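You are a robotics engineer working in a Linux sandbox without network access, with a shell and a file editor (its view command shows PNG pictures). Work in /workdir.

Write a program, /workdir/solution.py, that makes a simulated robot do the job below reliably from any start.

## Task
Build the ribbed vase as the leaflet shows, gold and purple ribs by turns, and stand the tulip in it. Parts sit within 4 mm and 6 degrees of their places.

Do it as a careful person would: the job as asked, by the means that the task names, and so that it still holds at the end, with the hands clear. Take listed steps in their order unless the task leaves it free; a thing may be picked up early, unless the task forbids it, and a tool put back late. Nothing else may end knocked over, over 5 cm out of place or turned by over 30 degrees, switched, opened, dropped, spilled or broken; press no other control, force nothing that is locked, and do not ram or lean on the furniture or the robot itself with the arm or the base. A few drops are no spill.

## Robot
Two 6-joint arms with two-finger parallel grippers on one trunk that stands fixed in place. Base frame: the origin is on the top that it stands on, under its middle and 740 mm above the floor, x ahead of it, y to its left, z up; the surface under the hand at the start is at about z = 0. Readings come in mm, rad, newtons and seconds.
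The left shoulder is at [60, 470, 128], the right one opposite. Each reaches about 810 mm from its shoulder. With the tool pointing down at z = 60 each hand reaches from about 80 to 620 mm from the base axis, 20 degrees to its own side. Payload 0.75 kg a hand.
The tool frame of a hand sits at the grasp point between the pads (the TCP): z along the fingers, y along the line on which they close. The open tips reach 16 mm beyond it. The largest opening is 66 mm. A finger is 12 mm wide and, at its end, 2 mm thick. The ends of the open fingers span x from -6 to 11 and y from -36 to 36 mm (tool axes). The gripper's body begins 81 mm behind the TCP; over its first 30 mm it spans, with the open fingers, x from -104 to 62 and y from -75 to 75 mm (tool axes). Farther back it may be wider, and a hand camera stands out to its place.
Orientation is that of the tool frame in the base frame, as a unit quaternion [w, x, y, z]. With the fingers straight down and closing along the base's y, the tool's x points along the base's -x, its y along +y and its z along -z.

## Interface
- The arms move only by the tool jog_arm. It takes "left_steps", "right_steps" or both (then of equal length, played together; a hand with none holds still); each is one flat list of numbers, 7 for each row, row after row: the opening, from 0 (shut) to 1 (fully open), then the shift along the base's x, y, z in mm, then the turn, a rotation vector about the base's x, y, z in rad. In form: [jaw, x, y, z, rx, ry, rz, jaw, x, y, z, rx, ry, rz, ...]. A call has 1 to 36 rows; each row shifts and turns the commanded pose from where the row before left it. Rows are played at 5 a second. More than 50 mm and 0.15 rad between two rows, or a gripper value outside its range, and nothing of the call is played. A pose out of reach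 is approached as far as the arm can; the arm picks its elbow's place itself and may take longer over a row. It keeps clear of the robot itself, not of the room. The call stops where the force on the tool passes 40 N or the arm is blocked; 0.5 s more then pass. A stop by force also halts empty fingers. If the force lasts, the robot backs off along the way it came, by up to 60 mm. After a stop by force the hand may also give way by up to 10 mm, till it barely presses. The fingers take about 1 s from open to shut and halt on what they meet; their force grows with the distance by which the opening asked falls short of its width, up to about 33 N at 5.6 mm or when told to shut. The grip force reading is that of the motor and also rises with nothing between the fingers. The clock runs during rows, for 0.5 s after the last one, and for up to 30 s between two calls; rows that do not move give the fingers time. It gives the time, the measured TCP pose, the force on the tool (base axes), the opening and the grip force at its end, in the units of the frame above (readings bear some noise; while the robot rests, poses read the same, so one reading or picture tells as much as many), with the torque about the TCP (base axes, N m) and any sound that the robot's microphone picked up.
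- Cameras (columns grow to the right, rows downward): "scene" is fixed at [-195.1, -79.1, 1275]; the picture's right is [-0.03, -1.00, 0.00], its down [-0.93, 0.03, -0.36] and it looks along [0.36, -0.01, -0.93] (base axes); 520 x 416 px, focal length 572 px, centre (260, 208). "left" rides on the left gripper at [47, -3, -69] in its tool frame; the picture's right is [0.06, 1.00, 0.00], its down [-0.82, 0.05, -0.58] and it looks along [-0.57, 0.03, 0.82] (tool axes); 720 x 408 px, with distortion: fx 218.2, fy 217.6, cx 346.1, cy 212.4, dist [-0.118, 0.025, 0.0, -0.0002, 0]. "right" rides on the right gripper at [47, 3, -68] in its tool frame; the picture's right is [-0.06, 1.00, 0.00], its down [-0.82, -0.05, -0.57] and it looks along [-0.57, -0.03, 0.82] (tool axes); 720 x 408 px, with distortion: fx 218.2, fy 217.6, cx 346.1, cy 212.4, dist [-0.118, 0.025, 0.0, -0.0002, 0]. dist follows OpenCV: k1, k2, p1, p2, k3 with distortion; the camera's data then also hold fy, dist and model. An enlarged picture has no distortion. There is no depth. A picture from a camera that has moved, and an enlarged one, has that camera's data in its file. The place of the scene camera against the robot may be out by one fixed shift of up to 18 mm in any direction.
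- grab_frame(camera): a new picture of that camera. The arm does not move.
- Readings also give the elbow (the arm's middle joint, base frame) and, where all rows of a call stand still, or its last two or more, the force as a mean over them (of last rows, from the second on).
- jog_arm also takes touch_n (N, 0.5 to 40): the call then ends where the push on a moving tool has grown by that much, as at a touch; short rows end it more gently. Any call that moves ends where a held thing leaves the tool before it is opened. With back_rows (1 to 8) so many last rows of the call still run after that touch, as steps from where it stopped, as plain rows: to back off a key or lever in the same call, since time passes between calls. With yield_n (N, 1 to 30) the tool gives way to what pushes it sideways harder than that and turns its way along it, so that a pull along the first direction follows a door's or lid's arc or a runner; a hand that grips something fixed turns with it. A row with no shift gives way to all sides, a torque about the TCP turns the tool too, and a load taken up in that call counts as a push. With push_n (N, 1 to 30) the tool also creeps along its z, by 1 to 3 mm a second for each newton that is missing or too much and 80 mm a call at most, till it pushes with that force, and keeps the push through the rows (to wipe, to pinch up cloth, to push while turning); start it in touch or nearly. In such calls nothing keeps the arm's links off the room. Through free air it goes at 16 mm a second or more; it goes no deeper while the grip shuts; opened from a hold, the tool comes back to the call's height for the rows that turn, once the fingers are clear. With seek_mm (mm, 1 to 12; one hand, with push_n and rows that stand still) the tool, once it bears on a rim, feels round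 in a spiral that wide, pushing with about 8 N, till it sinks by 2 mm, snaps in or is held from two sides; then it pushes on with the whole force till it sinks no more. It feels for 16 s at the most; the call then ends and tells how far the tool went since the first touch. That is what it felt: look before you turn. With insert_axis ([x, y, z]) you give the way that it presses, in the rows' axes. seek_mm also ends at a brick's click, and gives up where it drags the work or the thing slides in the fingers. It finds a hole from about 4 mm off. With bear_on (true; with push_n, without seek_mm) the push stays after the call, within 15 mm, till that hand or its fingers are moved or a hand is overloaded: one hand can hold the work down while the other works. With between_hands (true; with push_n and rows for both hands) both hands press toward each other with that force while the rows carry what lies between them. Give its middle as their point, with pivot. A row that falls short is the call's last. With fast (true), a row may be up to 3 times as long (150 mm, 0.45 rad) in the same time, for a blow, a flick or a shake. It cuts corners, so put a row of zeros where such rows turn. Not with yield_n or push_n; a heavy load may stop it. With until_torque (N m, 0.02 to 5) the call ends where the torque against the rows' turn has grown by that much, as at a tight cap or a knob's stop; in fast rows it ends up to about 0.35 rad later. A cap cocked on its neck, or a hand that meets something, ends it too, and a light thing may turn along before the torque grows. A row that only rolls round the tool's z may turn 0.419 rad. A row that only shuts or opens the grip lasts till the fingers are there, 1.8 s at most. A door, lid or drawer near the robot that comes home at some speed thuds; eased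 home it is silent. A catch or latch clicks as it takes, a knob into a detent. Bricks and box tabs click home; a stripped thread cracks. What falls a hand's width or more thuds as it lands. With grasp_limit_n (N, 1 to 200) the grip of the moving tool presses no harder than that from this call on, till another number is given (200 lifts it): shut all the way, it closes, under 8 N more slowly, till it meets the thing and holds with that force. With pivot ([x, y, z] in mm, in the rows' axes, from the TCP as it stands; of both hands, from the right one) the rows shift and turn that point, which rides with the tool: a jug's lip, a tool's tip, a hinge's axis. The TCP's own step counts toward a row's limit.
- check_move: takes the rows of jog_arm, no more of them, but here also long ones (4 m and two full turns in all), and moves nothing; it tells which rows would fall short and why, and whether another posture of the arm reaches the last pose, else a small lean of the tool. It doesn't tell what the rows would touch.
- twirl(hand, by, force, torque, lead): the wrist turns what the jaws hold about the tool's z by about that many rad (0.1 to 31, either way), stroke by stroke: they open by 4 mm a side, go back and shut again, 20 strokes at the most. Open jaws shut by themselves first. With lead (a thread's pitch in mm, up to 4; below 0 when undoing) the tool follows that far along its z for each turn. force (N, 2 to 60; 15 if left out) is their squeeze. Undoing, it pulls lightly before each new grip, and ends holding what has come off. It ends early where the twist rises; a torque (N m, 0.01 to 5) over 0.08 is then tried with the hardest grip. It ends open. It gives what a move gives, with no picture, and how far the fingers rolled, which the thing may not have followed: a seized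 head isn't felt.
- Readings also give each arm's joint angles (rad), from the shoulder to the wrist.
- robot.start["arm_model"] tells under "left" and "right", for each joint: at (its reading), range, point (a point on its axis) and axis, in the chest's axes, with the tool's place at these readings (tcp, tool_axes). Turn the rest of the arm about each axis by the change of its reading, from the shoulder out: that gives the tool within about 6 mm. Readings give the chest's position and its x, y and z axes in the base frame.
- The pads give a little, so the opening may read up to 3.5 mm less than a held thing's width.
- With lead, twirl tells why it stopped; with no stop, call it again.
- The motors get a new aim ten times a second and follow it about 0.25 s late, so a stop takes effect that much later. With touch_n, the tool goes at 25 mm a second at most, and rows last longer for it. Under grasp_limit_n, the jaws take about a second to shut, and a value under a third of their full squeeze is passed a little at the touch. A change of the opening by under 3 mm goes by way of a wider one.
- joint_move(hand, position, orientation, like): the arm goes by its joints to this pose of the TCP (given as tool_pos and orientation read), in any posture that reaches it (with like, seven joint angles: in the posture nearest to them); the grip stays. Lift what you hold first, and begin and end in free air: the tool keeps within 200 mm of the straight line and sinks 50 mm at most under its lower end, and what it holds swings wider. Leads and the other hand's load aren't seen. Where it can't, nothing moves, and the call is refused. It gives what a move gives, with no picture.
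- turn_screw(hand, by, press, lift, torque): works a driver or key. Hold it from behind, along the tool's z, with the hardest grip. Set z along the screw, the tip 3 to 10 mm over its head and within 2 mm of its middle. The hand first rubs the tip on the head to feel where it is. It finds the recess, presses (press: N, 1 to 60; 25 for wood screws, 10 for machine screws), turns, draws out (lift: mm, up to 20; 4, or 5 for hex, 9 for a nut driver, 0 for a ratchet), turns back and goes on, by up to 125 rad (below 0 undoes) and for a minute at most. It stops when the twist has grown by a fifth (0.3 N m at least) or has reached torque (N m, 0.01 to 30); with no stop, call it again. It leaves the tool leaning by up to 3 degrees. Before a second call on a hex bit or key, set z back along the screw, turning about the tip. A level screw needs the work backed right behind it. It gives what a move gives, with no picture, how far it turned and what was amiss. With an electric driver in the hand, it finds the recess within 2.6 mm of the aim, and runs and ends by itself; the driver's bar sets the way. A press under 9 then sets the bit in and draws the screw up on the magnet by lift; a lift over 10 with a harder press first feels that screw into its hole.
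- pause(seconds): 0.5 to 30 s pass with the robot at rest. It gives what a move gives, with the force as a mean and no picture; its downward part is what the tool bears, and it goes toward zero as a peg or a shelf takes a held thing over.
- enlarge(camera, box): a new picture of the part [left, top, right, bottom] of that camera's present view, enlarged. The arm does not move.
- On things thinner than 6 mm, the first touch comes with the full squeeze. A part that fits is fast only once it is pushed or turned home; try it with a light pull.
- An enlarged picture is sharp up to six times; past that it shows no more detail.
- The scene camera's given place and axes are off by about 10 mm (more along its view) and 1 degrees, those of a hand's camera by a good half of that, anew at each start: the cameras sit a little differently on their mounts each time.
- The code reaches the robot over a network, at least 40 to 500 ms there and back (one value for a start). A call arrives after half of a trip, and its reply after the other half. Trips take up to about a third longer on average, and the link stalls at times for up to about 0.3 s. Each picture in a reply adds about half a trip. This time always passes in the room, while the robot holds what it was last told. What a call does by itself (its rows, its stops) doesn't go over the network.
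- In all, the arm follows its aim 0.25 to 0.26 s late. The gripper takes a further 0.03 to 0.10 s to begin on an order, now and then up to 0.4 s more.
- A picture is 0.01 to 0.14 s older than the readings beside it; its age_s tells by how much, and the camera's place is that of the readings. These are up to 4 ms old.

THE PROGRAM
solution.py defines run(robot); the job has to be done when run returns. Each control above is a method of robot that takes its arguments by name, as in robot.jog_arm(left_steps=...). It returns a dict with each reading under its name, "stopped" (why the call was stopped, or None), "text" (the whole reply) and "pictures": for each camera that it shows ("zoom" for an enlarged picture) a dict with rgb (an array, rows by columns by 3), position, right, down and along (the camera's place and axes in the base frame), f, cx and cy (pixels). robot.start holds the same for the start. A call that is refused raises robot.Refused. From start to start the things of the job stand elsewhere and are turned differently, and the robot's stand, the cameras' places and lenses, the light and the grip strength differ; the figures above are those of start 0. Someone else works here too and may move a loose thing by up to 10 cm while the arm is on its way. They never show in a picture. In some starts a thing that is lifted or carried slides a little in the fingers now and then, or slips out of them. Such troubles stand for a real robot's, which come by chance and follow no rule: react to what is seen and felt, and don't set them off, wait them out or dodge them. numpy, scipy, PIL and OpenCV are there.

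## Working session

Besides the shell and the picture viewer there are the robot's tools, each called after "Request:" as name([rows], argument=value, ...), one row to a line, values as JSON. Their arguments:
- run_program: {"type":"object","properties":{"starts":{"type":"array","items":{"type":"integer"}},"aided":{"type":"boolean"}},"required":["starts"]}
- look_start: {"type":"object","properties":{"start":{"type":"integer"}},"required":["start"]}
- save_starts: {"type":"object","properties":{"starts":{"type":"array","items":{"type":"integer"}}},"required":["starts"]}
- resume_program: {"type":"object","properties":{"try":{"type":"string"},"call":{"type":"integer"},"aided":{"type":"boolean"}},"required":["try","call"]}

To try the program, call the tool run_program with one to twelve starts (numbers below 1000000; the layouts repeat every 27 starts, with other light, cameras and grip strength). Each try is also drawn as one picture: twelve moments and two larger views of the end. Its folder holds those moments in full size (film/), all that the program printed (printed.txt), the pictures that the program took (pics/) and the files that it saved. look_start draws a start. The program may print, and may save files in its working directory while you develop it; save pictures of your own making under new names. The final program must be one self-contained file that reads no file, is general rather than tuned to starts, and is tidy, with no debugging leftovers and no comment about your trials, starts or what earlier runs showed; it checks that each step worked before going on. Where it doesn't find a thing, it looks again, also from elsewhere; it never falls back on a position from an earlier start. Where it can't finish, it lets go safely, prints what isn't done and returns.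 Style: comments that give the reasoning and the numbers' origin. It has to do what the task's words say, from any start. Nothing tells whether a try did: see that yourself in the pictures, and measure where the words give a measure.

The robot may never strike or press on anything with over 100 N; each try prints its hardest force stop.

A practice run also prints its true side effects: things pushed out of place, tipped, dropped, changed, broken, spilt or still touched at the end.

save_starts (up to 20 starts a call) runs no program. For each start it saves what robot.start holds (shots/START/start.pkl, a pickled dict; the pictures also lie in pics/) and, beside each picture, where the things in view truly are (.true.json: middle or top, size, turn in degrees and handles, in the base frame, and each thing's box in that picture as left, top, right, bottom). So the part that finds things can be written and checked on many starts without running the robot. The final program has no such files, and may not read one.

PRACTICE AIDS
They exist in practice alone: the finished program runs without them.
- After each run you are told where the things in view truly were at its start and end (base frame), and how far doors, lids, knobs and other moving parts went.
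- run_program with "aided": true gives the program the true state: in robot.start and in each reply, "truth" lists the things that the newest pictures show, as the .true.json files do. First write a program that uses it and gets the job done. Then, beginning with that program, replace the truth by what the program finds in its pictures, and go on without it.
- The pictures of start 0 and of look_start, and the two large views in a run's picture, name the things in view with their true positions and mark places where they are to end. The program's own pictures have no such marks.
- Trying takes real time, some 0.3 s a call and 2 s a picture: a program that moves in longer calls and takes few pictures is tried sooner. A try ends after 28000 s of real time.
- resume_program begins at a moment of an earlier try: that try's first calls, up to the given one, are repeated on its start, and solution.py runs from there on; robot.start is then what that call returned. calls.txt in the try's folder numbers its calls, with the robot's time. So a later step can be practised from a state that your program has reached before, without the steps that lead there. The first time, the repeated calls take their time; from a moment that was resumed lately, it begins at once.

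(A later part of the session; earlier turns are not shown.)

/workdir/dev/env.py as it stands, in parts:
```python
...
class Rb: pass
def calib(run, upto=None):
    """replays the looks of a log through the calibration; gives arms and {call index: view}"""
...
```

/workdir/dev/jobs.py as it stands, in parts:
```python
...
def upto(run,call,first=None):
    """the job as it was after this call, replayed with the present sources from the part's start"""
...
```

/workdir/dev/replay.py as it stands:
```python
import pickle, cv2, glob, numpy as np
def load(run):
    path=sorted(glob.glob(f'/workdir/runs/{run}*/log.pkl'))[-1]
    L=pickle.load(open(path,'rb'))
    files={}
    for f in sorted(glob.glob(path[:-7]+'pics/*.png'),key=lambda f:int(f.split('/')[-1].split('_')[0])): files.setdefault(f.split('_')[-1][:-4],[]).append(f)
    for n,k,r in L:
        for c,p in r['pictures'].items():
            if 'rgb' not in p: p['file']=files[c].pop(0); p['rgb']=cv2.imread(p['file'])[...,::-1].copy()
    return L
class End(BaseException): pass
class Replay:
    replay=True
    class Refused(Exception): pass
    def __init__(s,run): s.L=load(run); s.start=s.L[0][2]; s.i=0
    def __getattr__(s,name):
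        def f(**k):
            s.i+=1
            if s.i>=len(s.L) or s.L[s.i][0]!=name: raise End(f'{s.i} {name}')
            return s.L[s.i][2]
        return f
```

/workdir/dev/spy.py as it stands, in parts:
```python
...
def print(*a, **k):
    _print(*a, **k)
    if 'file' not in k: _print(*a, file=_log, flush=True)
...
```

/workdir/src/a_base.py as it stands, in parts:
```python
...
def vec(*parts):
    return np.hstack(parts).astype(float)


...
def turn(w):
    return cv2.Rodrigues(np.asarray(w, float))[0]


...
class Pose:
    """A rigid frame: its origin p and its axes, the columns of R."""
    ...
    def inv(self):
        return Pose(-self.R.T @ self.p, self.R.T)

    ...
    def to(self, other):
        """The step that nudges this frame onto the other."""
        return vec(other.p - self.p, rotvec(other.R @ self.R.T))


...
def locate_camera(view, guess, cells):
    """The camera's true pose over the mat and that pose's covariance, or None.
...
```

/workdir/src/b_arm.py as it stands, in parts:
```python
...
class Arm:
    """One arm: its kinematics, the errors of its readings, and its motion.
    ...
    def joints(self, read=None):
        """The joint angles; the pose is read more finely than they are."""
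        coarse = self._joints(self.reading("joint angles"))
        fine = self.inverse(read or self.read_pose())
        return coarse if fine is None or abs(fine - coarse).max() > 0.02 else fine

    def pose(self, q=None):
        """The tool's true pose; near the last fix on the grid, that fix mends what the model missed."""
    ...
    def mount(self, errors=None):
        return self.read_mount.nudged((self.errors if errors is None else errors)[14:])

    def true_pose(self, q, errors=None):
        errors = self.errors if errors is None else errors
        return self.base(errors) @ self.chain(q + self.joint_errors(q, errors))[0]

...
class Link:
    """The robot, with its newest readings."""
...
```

View /tmp/a.png

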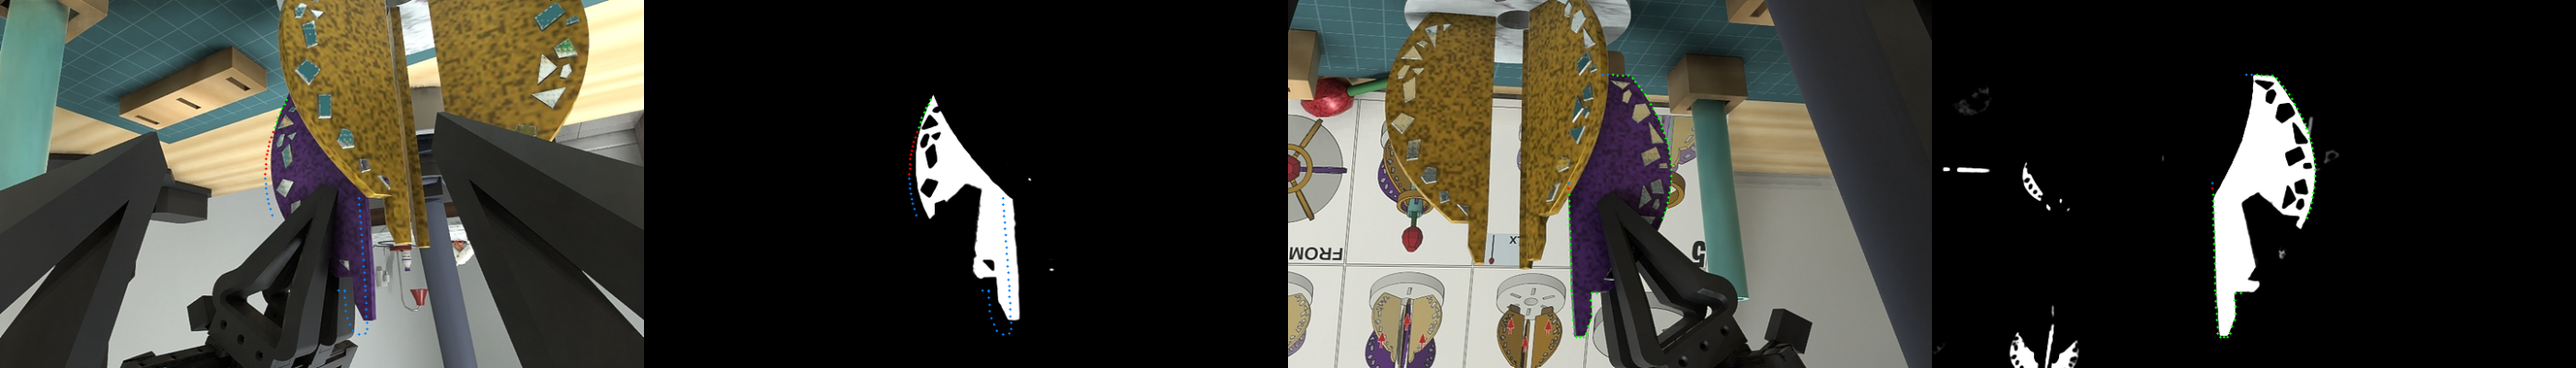

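```bash
cd /workdir && cat > /tmp/t1.py <<'E'
exec(open('/workdir/dev/jobs.py').read())
_pv=Arm.place_view
def pv(arm,view,cells=0):
    q=arm.joints(); before=arm.true_pose(q)@arm.mount(); e0=arm.errors.copy()
    fix=locate_camera(view,before,cells)
    v=_pv(arm,view,cells)
    print(arm.link.robot.i,arm.side,'fixed',v.fixed,'fix-guess',None if fix is None else (before.to(fix[0])*vec(1,1,1,57,57,57), np.sqrt(np.diag(fix[1]))[:3]),'final-guess',before.to(v.pose)*vec(1,1,1,57,57,57),'q',np.round(q,2),'cam',v.pose.p, 'dE',(arm.errors-e0)[:3])
    return v
Arm.place_view=pv
j=upto('023_start105',300)
for a in j.arms: print(a.errors[:3],np.degrees(a.errors[3:14]),a.errors[14:17],np.degrees(a.errors[17:]))
E
python3 /tmp/t1.py
```

```text
191 right fixed True fix-guess (array([ 2.6,  3.2,  3.7, -0. , -0.8, -0. ]), array([0.1, 0.1, 0.1])) final-guess [ 2.7  3.3  3.5 -0.1 -0.6  0. ] q [ 0.7  0.7  1.4  0.6  1.8 -2.5] cam [ 104.1 -135.6   79.2] dE [1.2 2.9 1.7]
192 right fixed True fix-guess (array([ 1. , -0.4,  2.3, -0.1, -0.7, -0. ]), array([0.1, 0.2, 0.2])) final-guess [ 1.1 -0.2  1.8 -0.2 -0.5  0. ] q [ 0.7  0.7  1.4  0.6  1.8 -2.5] cam [ 103.9 -135.4   78.9] dE [-0.  -0.4  1.4]
201 right fixed True fix-guess (array([-1.1,  1.7,  1.3, -0.4,  0.1,  0.1]), array([0.6, 0.4, 0.4])) final-guess [-2.   1.2  0.4 -0.2  0.   0.1] q [ 1.1  0.2  1.4  0.4  0.9 -0.7] cam [  1.  -39.6 278.9] dE [-3.6  1.9  0. ]
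204 left fixed True fix-guess (array([-1.3,  1.2,  0.3, -0.2, -0.1,  0.1]), array([0.7, 0.5, 0.5])) final-guess [-0.7  0.6  0.6 -0.1 -0.   0.1] q [-1.6  0.3  0.9  0.4  1.7 -0.9] cam [-147.3  150.4  389.7] dE [-0.1  0.  -0.4]
205 left fixed True fix-guess (array([-0.5,  0.4,  0.5, -0. ,  0. ,  0.2]), array([1.2, 0.8, 0.9])) final-guess [-0.3  0.5  0.2 -0.1  0.   0.1] q [-1.6  0.3  0.9  0.4  1.7 -0.9] cam [-147.   150.3  389.3] dE [-0.  -0.  -0.4]
208 left fixed True fix-guess (array([ 3. ,  0.2, -0. ,  0.2,  0. ,  0.1]), array([0.8, 0.7, 0.7])) final-guess [ 2.4  0.4 -0.1  0.1 -0.   0.1] q [-0.8  0.5  0.8 -0.7  1.8  1.5] cam [142.2 202.4 345.1] dE [0.9 0.8 0.2]
209 left fixed True fix-guess (array([-1.8,  0.7,  0.7,  0.2, -0.3,  0.3]), array([5. , 2.7, 3.7])) final-guess [ 1.6  0.4 -0.4  0.1 -0.   0.1] q [-0.8  0.5  0.8 -0.7  1.8  1.5] cam [142.4 203.1 344.7] dE [0.6 0.8 0.1]
211 left fixed True fix-guess (array([-2.3, -4.1,  2.6,  0.7, -0.3,  0.3]), array([1.8, 1.9, 1.3])) final-guess [ 0.4  0.3 -0.3  0.1 -0.   0.1] q [-1.1  0.1  1.2 -0.3  1.2  0.5] cam [  1.  190.1 376.9] dE [-0. -0. -0.]
212 left fixed True fix-guess (array([-0.3, -1.2,  1.1,  0.3, -0.1,  0.2]), array([0.5, 0.4, 0.4])) final-guess [ 0.3 -0.2  0.1  0.2 -0.   0.1] q [-1.1  0.1  1.2 -0.3  1.2  0.5] cam [  0.9 189.5 377.3] dE [-0.   0.1  0.2]
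223 left fixed True fix-guess (array([-1. , -1.8,  0.2,  0.1,  0. , -0.1]), array([0.2, 0.2, 0.1])) final-guess [-0.8 -1.5  0.1 -0.   0.1 -0.1] q [-1.2  0.4  1.5 -0.2  0.8  0.6] cam [ -1.3 137.3 185.9] dE [-0.6 -0.6  0.2]
225 right fixed True fix-guess (array([ 4.2, -0.6,  0.2, -0.2,  0. ,  0.1]), array([0.1, 0.1, 0.1])) final-guess [ 4.2 -0.6  0.1 -0.2  0.   0.1] q [ 0.8  0.8  0.9  0.7  1.6 -1.9] cam [168.3 -40.2 174.2] dE [ 0.8 -0.1 -0.1]
226 right fixed True fix-guess (array([ 3.8, -0.2,  0. , -0.3,  0.1,  0.2]), array([0.2, 0.2, 0.2])) final-guess [ 3.3 -0.3 -0.3 -0.2  0.   0.1] q [ 0.8  0.8  0.9  0.7  1.6 -1.9] cam [168.4 -40.1 173.8] dE [ 0.1  0.1 -0.1]
229 right fixed False fix-guess None final-guess [ 0.2  0.4 -0.3  0.   0.1 -0. ] q [ 2.1  0.5  1.2 -0.4  1.6  1.9] cam [-378.   -44.6  222.8] dE [0. 0. 0.]
230 right fixed False fix-guess (array([ 0.6, -4.8, -8.7, -0.3, -0.4, -0. ]), array([0.2, 0.4, 0.3])) final-guess [ 0.2  0.4 -0.3  0.1  0.1 -0. ] q [ 2.1  0.5  1.2 -0.4  1.6  1.9] cam [-378.   -44.6  222.8] dE [0. 0. 0.]
231 left fixed True fix-guess (array([-0.6, -1.1, -0.3,  0.1,  0. ,  0. ]), array([0.2, 0.3, 0.1])) final-guess [-0.3 -0.8 -0.4  0.1  0.  -0. ] q [-1.2  0.4  1.5 -0.2  0.8  0.6] cam [ -0.6 136.2 187.8] dE [0.  0.  0.2]
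232 left fixed True fix-guess (array([-0.4, -1. , -0.2,  0.2,  0. ,  0. ]), array([0.1, 0.1, 0. ])) final-guess [-0.4 -1.  -0.2  0.1  0.   0. ] q [-1.2  0.4  1.5 -0.2  0.8  0.6] cam [ -0.7 135.9 187.9] dE [-0.   0.   0.3]
233 right fixed False fix-guess None final-guess [ 0.3  0.4 -0.2  0.1  0.1 -0. ] q [ 2.1  0.5  1.2 -0.4  1.6  1.9] cam [-377.9  -44.6  222.9] dE [0. 0. 0.]
234 right fixed False fix-guess (array([ 0.4, -5. , -9.1, -0.3, -0.5,  0. ]), array([0.1, 0.1, 0.1])) final-guess [ 0.3  0.4 -0.2  0.1  0.1 -0. ] q [ 2.1  0.5  1.2 -0.4  1.6  1.9] cam [-377.9  -44.6  222.9] dE [0. 0. 0.]
289 left fixed True fix-guess (array([-0.4, -1.2, -0.3,  0.1,  0. , -0. ]), array([0.1, 0.2, 0.1])) final-guess [-0.3 -1.  -0.4  0.1  0.  -0.1] q [-1.2  0.4  1.5 -0.2  0.8  0.6] cam [  0.6 134.1 173.1] dE [-0.   0.   0.1]
291 right fixed True fix-guess (array([ 4.4, -0.7, -0.9, -0.1,  0.2, -0. ]), array([0.1, 0.1, 0.1])) final-guess [ 4.3 -0.6 -0.8 -0.1  0.1 -0. ] q [ 0.8  0.8  0.8  0.4  1.6 -1.9] cam [211.7 -58.7 171.3] dE [ 0.7 -0.   0.1]
292 right fixed True fix-guess (array([ 3.7, -0.1, -0.8, -0.2,  0.1,  0.1]), array([0.4, 0.4, 0.4])) final-guess [ 3.2 -0.4 -1.  -0.2  0.   0. ] q [ 0.8  0.8  0.8  0.4  1.6 -1.9] cam [211.3 -58.6 171.1] dE [0.1 0.  0.1]
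295 right fixed False fix-guess None final-guess [ 0.1  0.1 -0.6  0.  -0.1  0. ] q [ 2.1  0.5  1.2 -0.4  1.6  1.9] cam [-377.2  -37.6  209. ] dE [0. 0. 0.]
296 right fixed False fix-guess (array([-0.1, -4.8, -8.7, -0.4, -0.5, -0. ]), array([0.2, 0.4, 0.3])) final-guess [ 0.1  0.1 -0.6  0.  -0.1  0. ] q [ 2.1  0.5  1.2 -0.4  1.6  1.9] cam [-377.2  -37.6  209. ] dE [0. 0. 0.]
297 left fixed True fix-guess (array([-0.6, -1.2, -0.3,  0.1, -0. ,  0.1]), array([0.1, 0.2, 0.1])) final-guess [-0.5 -1.  -0.3  0.1  0.   0.1] q [-1.2  0.4  1.5 -0.2  0.8  0.6] cam [  1.1 134.3 173.1] dE [-0.   0.   0.1]
298 left fixed True fix-guess (array([-0.6, -1. , -0.2,  0.1, -0. ,  0.1]), array([0.1, 0.1, 0. ])) final-guess [-0.6 -1.  -0.3  0.1 -0.   0.1] q [-1.2  0.4  1.5 -0.2  0.8  0.6] cam [  1.  134.3 173.1] dE [-0.   0.   0.1]
299 right fixed False fix-guess None final-guess [ 0.1 -0.1 -0.8  0.  -0.1  0. ] q [ 2.1  0.5  1.2 -0.4  1.6  1.9] cam [-377.2  -37.8  208.9] dE [0. 0. 0.]
300 right fixed False fix-guess (array([-0.4, -5.5, -9.3, -0.3, -0.6,  0.1]), array([0.1, 0.1, 0.1])) final-guess [ 0.1 -0.1 -0.9  0.  -0.1  0. ] q [ 2.1  0.5  1.2 -0.4  1.6  1.9] cam [-377.2  -37.8  208.8] dE [0. 0. 0.]
replay ended: 300 wants jog_arm
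[-212.2   52.9    1.9] [ 0.5 -0.1  0.9 -2.  -0.6 -1.1 -0.  -0.4 -0.1  0.3 -0.4] [  6.9   3.2 -11.3] [ 0.8 -0.2 -0.1]
[-213.2   54.6   -0.3] [-0.9  1.   0.7  1.1  0.1 -0.9 -0.2 -0.1  0.2  0.2 -0.3] [1.6 0.5 2.3] [-0.   0.1 -0. ]
```

```bash
cd /workdir && cat > /tmp/t1.py <<'E'
exec(open('/workdir/dev/jobs.py').read())
j=upto('023_start105',300)
for a in j.arms[1:]:
    for q,w,cam,root in a.fixes:
        m=(a.true_pose(q)@a.mount()).to(cam); r=root@m
        print(np.round(q,1),cam.p,m*vec(1,1,1,57,57,57),round(float(r@r),0))
    print(a.finger_points is not None)
E
python3 /tmp/t1.py
```

```text
replay ended: 300 wants jog_arm
[1.1 0.7 0.6 0.  1.9 1.1] [ 21.9  11.8 308. ] [-1.3  1.5 -2.2  0.  -0.2  0.2] 182.0
[ 1.   0.1  1.5 -0.   1.6  1. ] [ -29.  -134.3  297.3] [-0.   0.3  1.   0.3 -0.2 -0. ] 139.0
[ 0.9  0.1  1.5 -0.1  1.8 -0.2] [  11.  -228.6  316.4] [ 0.5 -0.   1.4  0.2 -0.1 -0. ] 76.0
[0.6 0.  1.7 0.4 1.6 0.5] [  -2.8 -215.2  293.2] [ 0.1  0.6  2.8  0.4 -0.1 -0.1] 376.0
[ 1.2 -0.1  1.8 -0.4  1.3  0.8] [ -31.6 -195.   255.4] [-0.  -1.2 -0.2  0.4 -0.5  0. ] 238.0
[ 0.7  0.7  1.   0.5  1.8 -2.2] [ 183.3 -109.   178.9] [-0.2  0.4  1.8  0.  -0.1 -0. ] 76.0
[ 0.7  0.7  1.   0.5  1.8 -2.2] [ 182.7 -109.   178.7] [-0.8  0.5  1.6  0.  -0.2 -0. ] 70.0
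[ 1.8  0.   1.7 -0.5  1.4  1.6] [-214.5 -115.1  242.3] [-1.8 -2.4 -2.5  0.  -0.3  0. ] 181.0
[ 1.8  0.   1.7 -0.5  1.4  1.6] [-214.1 -114.9  241.8] [-1.4 -2.1 -3.  -0.  -0.3  0. ] 314.0
[ 1.8  0.   1.7 -0.5  1.4  1.6] [-213.9 -113.6  242.4] [-1.1 -0.8 -2.4  0.  -0.3  0. ] 93.0
[ 1.8  0.   1.7 -0.5  1.4  1.6] [-214.2 -113.2  242.2] [-1.3 -0.3 -2.7 -0.1 -0.3 -0. ] 315.0
[ 1.2  0.4  1.3 -0.   1.5 -0.4] [ -6.  -78.8 239.3] [-1.2  2.2 -1.1 -0.4 -0.2 -0.1] 164.0
[ 1.2  0.4  1.3 -0.   1.5 -0.4] [ -5.7 -79.6 239.4] [-0.8  1.4 -1.1 -0.4 -0.1 -0.1] 232.0
[ 0.8  0.6  1.1  0.3  1.6 -2.1] [159.6 -81.8 204.9] [ 0.6  1.1  0.3  0.  -0.  -0.1] 52.0
[ 0.8  0.6  1.1  0.3  1.6 -2.1] [158.9 -81.6 204.8] [ 0.   1.4  0.3 -0.  -0.2 -0.1] 72.0
[ 1.6  0.3  1.5 -0.4  1.3  1.7] [-166.2  -38.4  196.3] [-0.4 -0.8 -3.5  0.  -0.4 -0.1] 309.0
[ 1.6  0.3  1.5 -0.4  1.3  1.7] [-165.8  -38.6  196. ] [ 0.  -1.  -3.8  0.  -0.3 -0.1] 384.0
[ 0.7  0.2  1.5  0.4  1.3 -1.2] [ 107.8 -179.4  251.9] [-0.8 -0.2  3.   0.2 -0.1 -0. ] 192.0
[ 0.7  0.2  1.5  0.4  1.3 -1.2] [ 108.  -179.7  252.3] [-0.6 -0.4  3.3  0.1 -0.1 -0. ] 237.0
[ 0.6  0.9  0.6  0.4  1.8 -1.9] [259.3 -97.2 191.4] [-0.5 -0.6  0.1  0.1  0.   0. ] 17.0
[ 0.6  0.9  0.6  0.4  1.8 -1.9] [260.3 -96.7 191.9] [ 0.5 -0.2  0.6 -0.1 -0.   0.2] 23.0
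[ 0.6  0.9  0.6  0.4  1.8 -1.9] [259.4 -97.  191.5] [-0.4 -0.5  0.1  0.1  0.   0. ] 15.0
[ 0.6  0.9  0.6  0.4  1.8 -1.9] [259.6 -96.3 191.4] [-0.2  0.2 -0.  -0.1  0.   0.1] 21.0
[ 1.4 -0.2  1.9 -0.   1.   0.1] [-112.7 -180.7  252.7] [-0.6  0.   0.2 -0.  -0.1  0. ] 14.0
[ 1.4 -0.2  1.9 -0.   1.   0.1] [-112.6 -181.   253.2] [-0.5 -0.3  0.6 -0.1 -0.1 -0. ] 25.0
[ 1.9  0.2  1.7 -0.5  1.2  1.6] [-263.2  -89.   186.3] [-0.7  1.  -4.  -0.2 -0.3 -0.1] 189.0
[ 1.9  0.2  1.7 -0.5  1.2  1.6] [-262.6  -89.1  185.8] [-0.1  1.  -4.5 -0.2 -0.2 -0.1] 293.0
[ 1.9  0.2  1.7 -0.5  1.2  1.6] [-263.   -89.1  186.5] [-0.6  1.  -3.8 -0.2 -0.2 -0.1] 179.0
[ 1.9  0.2  1.7 -0.5  1.2  1.6] [-262.9  -88.8  185.7] [-0.5  1.3 -4.6 -0.2 -0.3 -0.1] 546.0
[ 0.7  0.7  1.4  0.5  1.8 -2.6] [ 101.6 -134.    79.4] [-0.7 -0.5  2.7 -0.1 -0.5 -0.1] 219.0
[ 0.7  0.7  1.4  0.5  1.8 -2.6] [ 101.5 -134.    79.5] [-0.8 -0.5  2.8 -0.  -0.6 -0.2] 140.0
[ 1.1  0.2  1.4  0.4  0.9 -0.7] [  3.2 -39.4 279.8] [ 1.   0.8  2.  -0.2  0.2  0.1] 26.0
[ 0.8  0.8  0.9  0.6  1.7 -1.9] [169.  -40.3 174.2] [ 1.  -0.1  1.1 -0.2 -0.  -0. ] 69.0
[ 0.8  0.8  0.9  0.6  1.7 -1.9] [169.4 -40.1 174.2] [ 1.5  0.   1.  -0.2  0.   0.1] 33.0
[ 0.8  0.8  0.8  0.4  1.6 -1.9] [211.8 -58.7 171.2] [ 1.5 -0.3 -0.3 -0.   0.1 -0. ] 53.0
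[ 0.8  0.8  0.8  0.4  1.6 -1.9] [211.8 -58.3 171.3] [ 1.6  0.  -0.2 -0.1 -0.   0.1] 40.0
False
```

```bash
cd /workdir && cat > /tmp/t1.py <<'E'
exec(open('/workdir/dev/env.py').read())
from scipy.optimize import least_squares
run=sys.argv[1]
L=load(run); rb=Rb(); rb.start=L[0][2]; link=Link(rb)
RAW={'left':[], 'right':[]}
_learn=Arm.learn
def learn(arm,q,camera,cov):
    e0=arm.errors.copy(); m=(arm.true_pose(q)@arm.mount()).to(camera)
    RAW[arm.side].append((q,camera,cov,m)); _learn(arm,q,camera,cov)
Arm.learn=learn
L,A,V=calib(run)
pickle.dump({h:[(q,c.p,c.R,cov,m) for q,c,cov,m in r] for h,r in RAW.items()},open(f'/tmp/raw_{run}.pkl','wb'))
for h,a in A.items():
    F=RAW[h]
    roots=[np.linalg.cholesky(np.linalg.inv(cov+np.diag([.2**2]*3+[.0005**2]*3))).T for q,c,cov,m in F]
    for tilt in (0,1):
        def miss(x):
            e=x[:20]; T=Pose(e[:3],turn(vec(x[20:22]*tilt,0)))@Pose(-e[:3])
            return [(T@a.true_pose(q,e)@a.mount(e)).to(c) for q,c,cov,m in F]
        def res(x): return np.hstack([r@m for r,m in zip(roots,miss(x))]+[x[:20]/a.SPREAD,x[20:]/0.02])
        x=least_squares(res,vec(a.errors,0,0),loss='soft_l1',x_scale=vec(a.SPREAD,.02,.02)).x
        M=np.array(miss(x)); print(h,'tilt',tilt,len(F),'rms',np.sqrt(np.median(M**2,0))*vec(1,1,1,57,57,57)*10,'base',x[:3],np.degrees(x[3:14]),x[14:17],np.degrees(x[17:]))
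    print(a.finger_points is not None)
    if h=='right':
        for (q,c,cov,m),mm in zip(F,M): print(np.round(q,1),c.p,m[:3],mm*vec(1,1,1,57,57,57))
E
python3 /tmp/t1.py 023_start105
```

```text
left tilt 0 45 rms [2.8 3.2 1.8 0.6 0.4 0.3] base [-213.    51.9    1.3] [ 0.5 -0.   1.  -2.  -0.6 -1.1 -0.  -0.4 -0.2  0.2 -0.4] [  6.9   3.2 -12. ] [ 0.8 -0.2 -0.   0.   0. ]
left tilt 1 45 rms [2.9 3.3 2.7 0.5 0.4 0.3] base [-214.2   50.9    3.9] [ 0.5  0.   0.5 -1.7 -0.6 -1.1 -0.  -0.2 -0.1  0.1 -0.4] [  6.7   3.2 -12. ] [ 0.8 -0.2 -0.  -0.3  0.2]
False
right tilt 0 36 rms [ 6.2  5.4 12.5  1.1  1.6  0.4] base [-212.9   49.9    2.6] [-0.5  1.3 -0.1  1.2  0.  -0.4 -0.2  0.1  0.5  0.2 -0. ] [1.7 0.4 4.6] [ 0.2 -0.  -0.   0.   0. ]
right tilt 1 36 rms [3.7 2.4 3.  0.4 0.5 0.2] base [-208.8   48.4    3.2] [-0.5  1.3  0.1  1.8  0.  -0.4 -0.  -0.   0.1  0.1  0.1] [1.7 0.7 5.5] [-0.1  0.2 -0.   0.2 -1.1]
False
[1.1 0.7 0.6 0.  1.9 1.1] [ 23.5  10.3 308. ] [32.3 -9.2 -7.4] [ 0.9  0.6  0.1 -0.  -0.1  0. ]
[ 1.   0.1  1.5 -0.   1.6  1. ] [ -27.4 -135.8  297.3] [-1.1  0.5 -0. ] [ 0.7 -0.   0.1 -0.  -0.   0. ]
[ 0.9  0.1  1.5 -0.1  1.8 -0.2] [  12.6 -230.1  316.4] [ 0.7 -2.3  1.3] [ 1.   0.4  0.1 -0.1  0.2  0. ]
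[0.6 0.  1.7 0.4 1.6 0.5] [  -1.2 -216.7  293.2] [-0.8  0.9  1.2] [-0.1  0.1 -0.1 -0.1  0.   0. ]
[ 1.2 -0.1  1.8 -0.4  1.3  0.8] [ -30.  -196.5  255.4] [-0.7 -0.7 -1.3] [-0.9 -1.  -1.3  0.1 -0.3  0. ]
[ 0.7  0.7  1.   0.5  1.8 -2.2] [ 184.9 -110.5  178.9] [-3.7 -0.3  3.8] [ 0.2 -0.3  0.   0.   0.1 -0. ]
[ 0.7  0.7  1.   0.5  1.8 -2.2] [ 184.3 -110.5  178.7] [-0.9  0.1  0.7] [-0.4 -0.2 -0.1  0.   0.  -0. ]
[ 1.8  0.   1.7 -0.5  1.4  1.6] [-212.9 -116.6  242.3] [-3.6 -1.1 -4.8] [-0.2 -0.4 -0.   0.1  0.   0. ]
[ 1.8  0.   1.7 -0.5  1.4  1.6] [-212.5 -116.4  241.8] [-2.8 -1.2 -5. ] [ 0.2 -0.2 -0.5  0.   0.  -0. ]
[ 1.8  0.   1.7 -0.5  1.4  1.6] [-212.9 -116.6  242.4] [-2.4 -1.6 -3.9] [-0.1 -0.4  0.   0.1  0.   0. ]
[ 1.8  0.   1.7 -0.5  1.4  1.6] [-213.2 -116.2  242.2] [-1.7  0.4 -3.5] [-0.4  0.1 -0.2 -0.  -0.  -0. ]
[ 1.2  0.4  1.3 -0.   1.5 -0.4] [ -5.  -81.8 239.3] [-1.3  3.7 -0.8] [-0.4  0.9  0.4 -0.2 -0.   0. ]
[ 1.2  0.4  1.3 -0.   1.5 -0.4] [ -4.8 -82.  239.4] [-0.7  2.8 -0.3] [-0.1  0.7  0.4 -0.2 -0.   0. ]
[ 0.8  0.6  1.1  0.3  1.6 -2.1] [160.5 -84.2 204.9] [0.8 0.5 0.5] [ 0.4 -0.3 -0.3  0.   0.2 -0. ]
[ 0.8  0.6  1.1  0.3  1.6 -2.1] [159.8 -84.  204.8] [-0.   0.5  0.3] [-0.2 -0.1 -0.3  0.   0.   0. ]
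[ 1.6  0.3  1.5 -0.4  1.3  1.7] [-165.4  -40.8  196.3] [-0.  -1.  -3.8] [-0.4 -0.1 -0.3  0.  -0.1  0. ]
[ 1.6  0.3  1.5 -0.4  1.3  1.7] [-165.  -41.  196.] [ 0.5 -1.1 -3.8] [ 0.  -0.3 -0.7  0.  -0.   0. ]
[ 0.7  0.2  1.5  0.4  1.3 -1.2] [ 110.7 -178.8  251.9] [1.5 2.7 4.3] [-0.1  0.3  0.7 -0.1 -0.   0. ]
[ 0.7  0.2  1.5  0.4  1.3 -1.2] [ 110.8 -179.   252.3] [-0.5 -0.7  4.2] [ 0.1 -0.   1.1 -0.2 -0.1  0. ]
[ 0.6  0.9  0.6  0.4  1.8 -1.9] [262.1 -96.9 191.4] [-0.7 -2.   0.4] [ 0.8 -0.2 -0.2  0.   0.1 -0. ]
[ 0.6  0.9  0.6  0.4  1.8 -1.9] [263.1 -96.4 191.9] [ 0.5 -0.9  0.7] [ 1.8  0.2  0.3 -0.1  0.   0.1]
[ 0.6  0.9  0.6  0.4  1.8 -1.9] [262.1 -96.7 191.5] [-0.4 -0.9  0.3] [ 0.9 -0.2 -0.1  0.   0.1 -0. ]
[ 0.6  0.9  0.6  0.4  1.8 -1.9] [262.3 -95.9 191.4] [-0.1  0.   0.1] [ 1.1  0.5 -0.3 -0.1  0.1  0.1]
[ 1.4 -0.2  1.9 -0.   1.   0.1] [-113.  -182.3  252.7] [-3.4 -1.7  0.3] [-1.1 -0.1 -0.4 -0.  -0.1  0. ]
[ 1.4 -0.2  1.9 -0.   1.   0.1] [-112.9 -182.6  253.2] [-0.3 -0.2  0.4] [-1.1 -0.4  0.  -0.1 -0.1 -0. ]
[ 1.9  0.2  1.7 -0.5  1.2  1.6] [-262.1  -93.9  186.3] [ 1.1 -2.4 -4.3] [-0.1  0.1  0.2  0.1  0.1  0. ]
[ 1.9  0.2  1.7 -0.5  1.2  1.6] [-261.5  -94.   185.8] [ 0.3  1.  -4.5] [ 0.5  0.1 -0.2  0.   0.1  0. ]
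[ 1.9  0.2  1.7 -0.5  1.2  1.6] [-261.9  -94.   186.5] [-0.3  1.1 -3.6] [0.  0.1 0.4 0.1 0.1 0. ]
[ 1.9  0.2  1.7 -0.5  1.2  1.6] [-261.8  -93.7  185.7] [-0.2  1.4 -4.1] [ 0.1  0.4 -0.3 -0.   0.1 -0. ]
[ 0.7  0.7  1.4  0.5  1.8 -2.6] [ 104.  -135.7   79.4] [0.7 3.  4.8] [-0.5 -0.1  0.2  0.   0.   0. ]
[ 0.7  0.7  1.4  0.5  1.8 -2.6] [ 103.8 -135.6   79.5] [-0.8 -0.6  3.5] [-0.6 -0.1  0.3  0.1 -0.1  0. ]
[ 1.1  0.2  1.4  0.4  0.9 -0.7] [  1.8 -39.  279.8] [-2.4  2.6  2.2] [-0.1  0.2  1.7 -0.1  0.   0. ]
[ 0.8  0.8  0.9  0.6  1.7 -1.9] [168.4 -40.2 174.2] [ 2.1 -0.4  1. ] [ 0.   0.4  0.6 -0.  -0.  -0. ]
[ 0.8  0.8  0.9  0.6  1.7 -1.9] [168.8 -40.  174.2] [1.7 0.  0.9] [ 0.5  0.6  0.6 -0.1  0.   0.1]
[ 0.8  0.8  0.8  0.4  1.6 -1.9] [211.8 -58.7 171.2] [ 2.3 -0.5 -0.4] [ 0.5  0.1 -0.1  0.   0.1 -0. ]
[ 0.8  0.8  0.8  0.4  1.6 -1.9] [211.8 -58.3 171.3] [ 1.7  0.  -0.3] [ 0.6  0.5 -0.1 -0.   0.   0.1]
```

```bash
cd /workdir && sed -i "s/    if h=='right':/    if len(sys.argv)>2 and h==sys.argv[2]:/" /tmp/t1.py && cp /tmp/t1.py dev/tilt.py && ls runs | tr '\n' ' '; export OMP_NUM_THREADS=1; (for r in 023_start100 023_start101 023_start102 023_start103 023_start104; do echo $r; python3 dev/tilt.py $r; done > /tmp/o1.txt 2>&1 &  for r in 021_start41 021_start43 021_start59 021_start62 020_start1; do echo $r; python3 dev/tilt.py $r; done > /tmp/o2.txt 2>&1; wait); cat /tmp/o1.txt /tmp/o2.txt | cut -c1-220
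```

```text
003_start3 004_start3 005_start3 006_start11 006_start2 006_start6 007_start2 008_start2 009_start2 010_start2 011_start2 012_start2 013_start11 013_start14 013_start2 013_start6 014_start11 014_start2 014_start6 015_start2 016_start2 017_start11 017_start6 018_start3 018_start5 019_start21 019_start4 019_start5 019_start8 020_start1 020_start3 021_start41 021_start43 021_start52 021_start56 021_start59 021_start62 023_start100 023_start101 023_start102 023_start103 023_start104 023_start105 023_start100
left tilt 0 16 rms [115.3 153.4   9.4   3.6   2.8   1.3] base [-225.6   83.1   -1.3] [ 7.2  2.3 -4.1 -0.8  3.1 -7.1 -0.2  0.7 -3.2 -2.6 -0.4] [ 20.5  -9.4 -14.7] [-0.3  0.8 -0.   0.   0. ]
left tilt 1 16 rms [118.9 108.4  22.3   4.    2.3   2. ] base [-214.7   97.2  -22.4] [ 6.9  3.9 -0.3 -3.5  5.4 -7.1 -0.4 -1.6 -3.4 -2.9 -0.1] [ 18.8  -5.8 -11.5] [-0.4  0.9 -0.   1.8 -2.2]
False
right tilt 0 23 rms [153.8  52.5  13.1  13.5   5.5   0.9] base [-277.   102.4   39.8] [ -2.2   3.5   0.3  -1.1  -2.  -11.7  -0.5  -0.1   3.    8.2  -0.1] [-4.4  0.7 21.9] [-2.  -1.2 -0.1  0.   0. ]
right tilt 1 23 rms [76.9 51.7 34.9 15.5  4.9  6.8] base [-283.6  117.9    0.8] [ -3.   -2.4   2.2  -3.5   0.8 -11.7   0.4  -1.3   1.    3.7  -0. ] [ -5.2   0.8 -12.3] [-1.6 -0.7 -0.1  0.9  3.2]
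True
023_start101
left tilt 0 66 rms [3.3 4.5 7.1 0.7 0.6 0.2] base [-261.8  102.4    3.2] [ 0.6  0.4  0.2 -1.8 -0.4  2.6 -0.  -0.1 -0.1  0.2 -0.3] [  6.    1.5 -12.6] [ 0.2 -0.   0.   0.   0. ]
left tilt 1 66 rms [3.1 4.2 4.4 0.6 0.5 0.3] base [-260.1  102.1    4.3] [ 0.6  0.8  0.3 -1.9 -0.4  2.5 -0.  -0.1 -0.1  0.1 -0.1] [  5.9   1.6 -12.9] [ 0.3  0.   0.  -0.3 -0.4]
False
right tilt 0 89 rms [ 5.9  6.  11.8  1.1  2.   0.5] base [-278.7  103.     1.2] [ 0.7  0.6 -1.5 -3.1 -0.8 -0.6  0.   0.3 -0.  -0.1  0.1] [2.  0.5 5.9] [-0.4 -0.  -0.   0.   0. ]
right tilt 1 89 rms [4.6 2.1 2.7 0.6 0.9 0.3] base [-276.1  101.4   -1.9] [ 0.8  0.9 -0.2 -2.7 -0.9 -0.5 -0.  -0.1 -0.1 -0.  -0.4] [2.  0.5 5.3] [-0.5  0.  -0.  -0.1 -0.7]
False
023_start102
left tilt 0 36 rms [5.4 4.6 7.5 0.8 0.6 0.4] base [-211.9  102.8    3.3] [ 0.4  0.3  0.1 -1.4 -0.2 -2.4 -0.  -0.1 -0.1  0.   0. ] [ 8.   3.3 -6.9] [-0.4 -0.2 -0.1  0.   0. ]
left tilt 1 36 rms [3.6 4.3 3.3 0.6 0.7 0.2] base [-210.2  102.5    4.1] [ 0.4  0.7 -0.1 -1.6 -0.2 -2.5 -0.   0.   0.   0.  -0.2] [ 7.7  3.3 -7.1] [-0.3 -0.2 -0.1 -0.2 -0.4]
True
right tilt 0 57 rms [4.3 3.6 4.5 1.  0.9 0.3] base [-212.9   99.8    1.9] [-0.7  0.3 -0.1  1.8 -0.8 -0.5 -0.   0.1 -0.1 -0.1 -0.5] [ 6.8  1.  -9.4] [-0.2 -0.5 -0.   0.   0. ]
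right tilt 1 57 rms [3.7 2.8 2.7 0.7 0.6 0.2] base [-211.7   99.7    2.9] [-0.6  0.6  0.2  2.  -0.9 -0.5 -0.  -0.   0.   0.1 -0.8] [ 6.7  1.  -9.1] [-0.3 -0.5 -0.   0.1 -0.3]
True
023_start103
left tilt 0 68 rms [5.4 3.1 7.9 0.8 0.9 0.3] base [-258.9  101.5    3.2] [ 0.2  0.2  0.4 -1.   1.4  1.2  0.  -0.1 -0.   0.2 -0.1] [-5.9 -3.6  6.9] [ 0.1 -0.5  0.   0.   0. ]
left tilt 1 68 rms [3.8 2.9 3.7 0.6 0.6 0.3] base [-257.3  102.5    3.6] [ 0.2  0.9 -0.1 -1.2  1.4  1.1 -0.  -0.  -0.1 -0.1 -0.1] [-6.1 -3.4  6.5] [ 0.3 -0.4  0.  -0.2 -0.5]
True
right tilt 0 97 rms [5.  3.9 3.2 0.6 1.  0.3] base [-264.1   97.6    0.9] [-0.3  0.1  0.5  0.9 -0.5  0.5 -0.  -0.1 -0.2  0.   0.1] [-4.9  4.3  3.9] [-0.2 -0.1 -0.   0.   0. ]
right tilt 1 97 rms [5.  4.1 2.6 0.6 1.1 0.2] base [-263.8   97.9    2. ] [-0.3  0.2  0.5  0.9 -0.6  0.5 -0.  -0.1 -0.1  0.   0.1] [-5.   4.3  4. ] [-0.2 -0.1 -0.   0.1 -0.1]
True
023_start104
left tilt 0 70 rms [3.8 4.7 2.7 0.5 0.5 0.3] base [-213.2   51.7    0.9] [ 0.3  0.4  0.1 -1.1  0.5 -0.6 -0.  -0.2 -0.3  0.1 -0.5] [ 2.8  1.2 -6.6] [-0.3 -0.7 -0.   0.   0. ]
left tilt 1 70 rms [3.3 4.  3.4 0.5 0.4 0.2] base [-213.6   50.7    2.6] [ 0.3  0.3  0.  -1.   0.5 -0.5 -0.  -0.2 -0.2  0.1 -0.4] [ 2.6  1.1 -6.5] [-0.3 -0.7 -0.  -0.2  0.1]
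False
right tilt 0 103 rms [5.1 3.3 3.8 0.6 1.  0.4] base [-217.4   46.3    0.7] [-0.3 -0.   0.5  1.1 -1.6 -3.4 -0.  -0.2 -0.3 -0.   0.4] [-10.5  -0.8   5.3] [ 0.4  0.5 -0.1  0.   0. ]
right tilt 1 103 rms [5.4 2.8 3.  0.5 0.8 0.2] base [-217.7   47.3    3.4] [-0.3  0.1  0.4  1.  -1.7 -3.3 -0.  -0.1 -0.1 -0.   0.5] [-10.6  -0.7   5.6] [ 0.4  0.5 -0.1  0.3  0.1]
True
021_start41
left tilt 0 57 rms [3.8 3.7 2.1 0.5 0.4 0.4] base [-269.9  101.4    1.2] [-0.4  0.5  0.1  1.2 -0.   1.6 -0.  -0.2 -0.1  0.  -0. ] [1.3 1.  2.6] [ 0.3 -0.2  0.   0.   0. ]
left tilt 1 57 rms [4.  3.6 2.3 0.5 0.4 0.4] base [-270.1  101.4    0.8] [-0.4  0.5  0.   1.2 -0.   1.6 -0.  -0.2 -0.1  0.  -0. ] [1.4 1.1 2.6] [ 0.3 -0.2  0.   0.1  0.1]
False
right tilt 0 87 rms [4.  2.7 4.  0.6 0.8 0.3] base [-279.6   99.7   -0.4] [ 0.4  0.2 -0.  -0.8 -2.9 -4.5 -0.  -0.1 -0.2 -0.  -0.5] [  4.9  -3.5 -12.5] [-0.7  0.5 -0.   0.   0. ]
right tilt 1 87 rms [4.1 2.8 3.4 0.6 0.8 0.3] base [-279.5   99.5   -1. ] [ 0.4  0.2  0.  -0.8 -2.9 -4.5 -0.  -0.1 -0.2 -0.  -0.5] [  4.9  -3.5 -12.6] [-0.7  0.5 -0.  -0.  -0. ]
True
021_start43
left tilt 0 60 rms [4.1 2.9 5.2 0.6 0.7 0.3] base [-203.1  104.4    2.3] [ 0.9  0.3 -1.1 -3.1  1.9 -2.2 -0.   0.1 -0.1 -0.1 -0.3] [-7.2  6.4  7.1] [ 0.1  0.8 -0.1  0.   0. ]
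left tilt 1 60 rms [3.7 3.3 3.7 0.6 0.6 0.3] base [-203.6  103.1    4.9] [ 0.9  0.5 -0.8 -3.   1.9 -2.2 -0.  -0.   0.1  0.1 -0.1] [-7.4  6.3  7.2] [ 0.   0.8 -0.1 -0.4  0.1]
False
right tilt 0 92 rms [4.8 3.5 3.  0.6 0.8 0.3] base [-223.8  100.5    0.5] [ 0.5  0.3  0.  -1.5 -0.7 -0.1 -0.  -0.1 -0.1  0.  -0.2] [  6.3   0.3 -10.8] [ 0.1 -0.1 -0.   0.   0. ]
right tilt 1 92 rms [4.5 3.2 3.2 0.6 0.8 0.3] base [-224.   100.    -1.5] [ 0.5  0.2  0.1 -1.5 -0.7 -0.2 -0.  -0.1 -0.3 -0.  -0.2] [  6.4   0.3 -11.1] [ 0.1 -0.1 -0.  -0.2  0.1]
True
021_start59
left tilt 0 58 rms [ 5.8  3.6 11.2  0.7  0.6  0.5] base [-224.9  100.7    3.7] [ 0.   0.6 -0.3 -0.3 -3.2 -2.9 -0.1  0.2 -0.1  0.   0.2] [ 3.5 -4.2 -1.1] [ 0.1  0.3 -0.   0.   0. ]
left tilt 1 58 rms [3.1 3.3 3.9 0.5 0.4 0.3] base [-222.6  101.9    3.6] [ 0.   0.9  0.4 -0.6 -3.3 -3.  -0.  -0.1 -0.  -0.  -0.2] [ 3.3 -3.8 -1.2] [ 0.3  0.3 -0.  -0.1 -0.6]
False
right tilt 0 89 rms [4.3 3.2 3.8 0.6 0.8 0.2] base [-215.6   98.4    1.3] [-0.4  0.1  0.4  1.  -1.9 -0.  -0.  -0.  -0.3 -0.1 -0.3] [  5.8  -5.3 -10. ] [0.  0.1 0.  0.  0. ]
right tilt 1 89 rms [4.1 3.2 3.8 0.6 0.8 0.3] base [-215.3   98.6    2.2] [-0.4  0.2  0.4  1.1 -1.9 -0.  -0.  -0.  -0.2 -0.  -0.3] [ 5.7 -5.2 -9.8] [ 0.   0.2  0.   0.1 -0.1]
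False
021_start62
left tilt 0 68 rms [4.5 4.6 3.7 0.8 1.  0.4] base [-234.9   51.9    1.6] [-1.4  0.2  0.3  3.1 -2.6  1.7 -0.  -0.2  0.1  0.2  0.2] [4.4 2.6 0.3] [ 0.2 -0.2  0.   0.   0. ]
left tilt 1 68 rms [3.6 3.8 3.7 0.6 0.6 0.3] base [-236.3   50.9    2.2] [-1.3 -0.1  0.3  3.3 -2.6  1.8 -0.  -0.2  0.1  0.2 -0.1] [4.5 2.6 0.3] [ 0.1 -0.2  0.  -0.   0.4]
True
right tilt 0 80 rms [4.6 2.6 3.  0.5 0.7 0.2] base [-218.1   48.7    1.1] [ 0.2  0.2  0.3 -0.6 -0.6  0.9 -0.  -0.1 -0.2 -0.  -0.1] [-2.4  3.2  6.5] [0.1 0.  0.  0.  0. ]
right tilt 1 80 rms [4.5 2.7 2.6 0.5 0.7 0.2] base [-217.9   48.7    1.2] [ 0.2  0.2  0.4 -0.6 -0.6  0.9 -0.  -0.1 -0.1  0.  -0.1] [-2.4  3.2  6.5] [ 0.1  0.   0.   0.  -0.1]
False
020_start1
left tilt 0 69 rms [3.5 3.8 7.  0.6 0.6 0.2] base [-320.5   49.9    1.6] [-0.2  0.5 -0.3  0.9 -0.6 -3.9 -0.  -0.  -0.2  0.  -0.1] [ 4.6  3.1 -1.3] [ 0.4  0.4 -0.1  0.   0. ]
left tilt 1 69 rms [4.3 3.1 3.9 0.6 0.5 0.3] base [-319.5   50.7    1.5] [-0.3  0.7 -0.2  0.7 -0.5 -4.  -0.  -0.  -0.1 -0.  -0.2] [ 4.5  3.3 -1.2] [ 0.5  0.4 -0.1 -0.1 -0.3]
False
right tilt 0 91 rms [6.8 5.6 6.6 0.9 1.4 0.5] base [-313.4   48.7    1.9] [-0.5  0.5 -0.8  1.  -0.2  3.1 -0.   0.1 -0.   0.1  1.3] [-0.3  6.2 -6.8] [0.2 0.  0.  0.  0. ]
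right tilt 1 91 rms [5.1 3.4 2.7 0.6 0.9 0.3] base [-311.5   48.1    2.1] [-0.3  1.   0.1  1.2 -0.3  3.2 -0.  -0.1 -0.   0.1  0.4] [-0.5  6.2 -7.1] [ 0.2  0.1  0.   0.2 -0.7]
True
```

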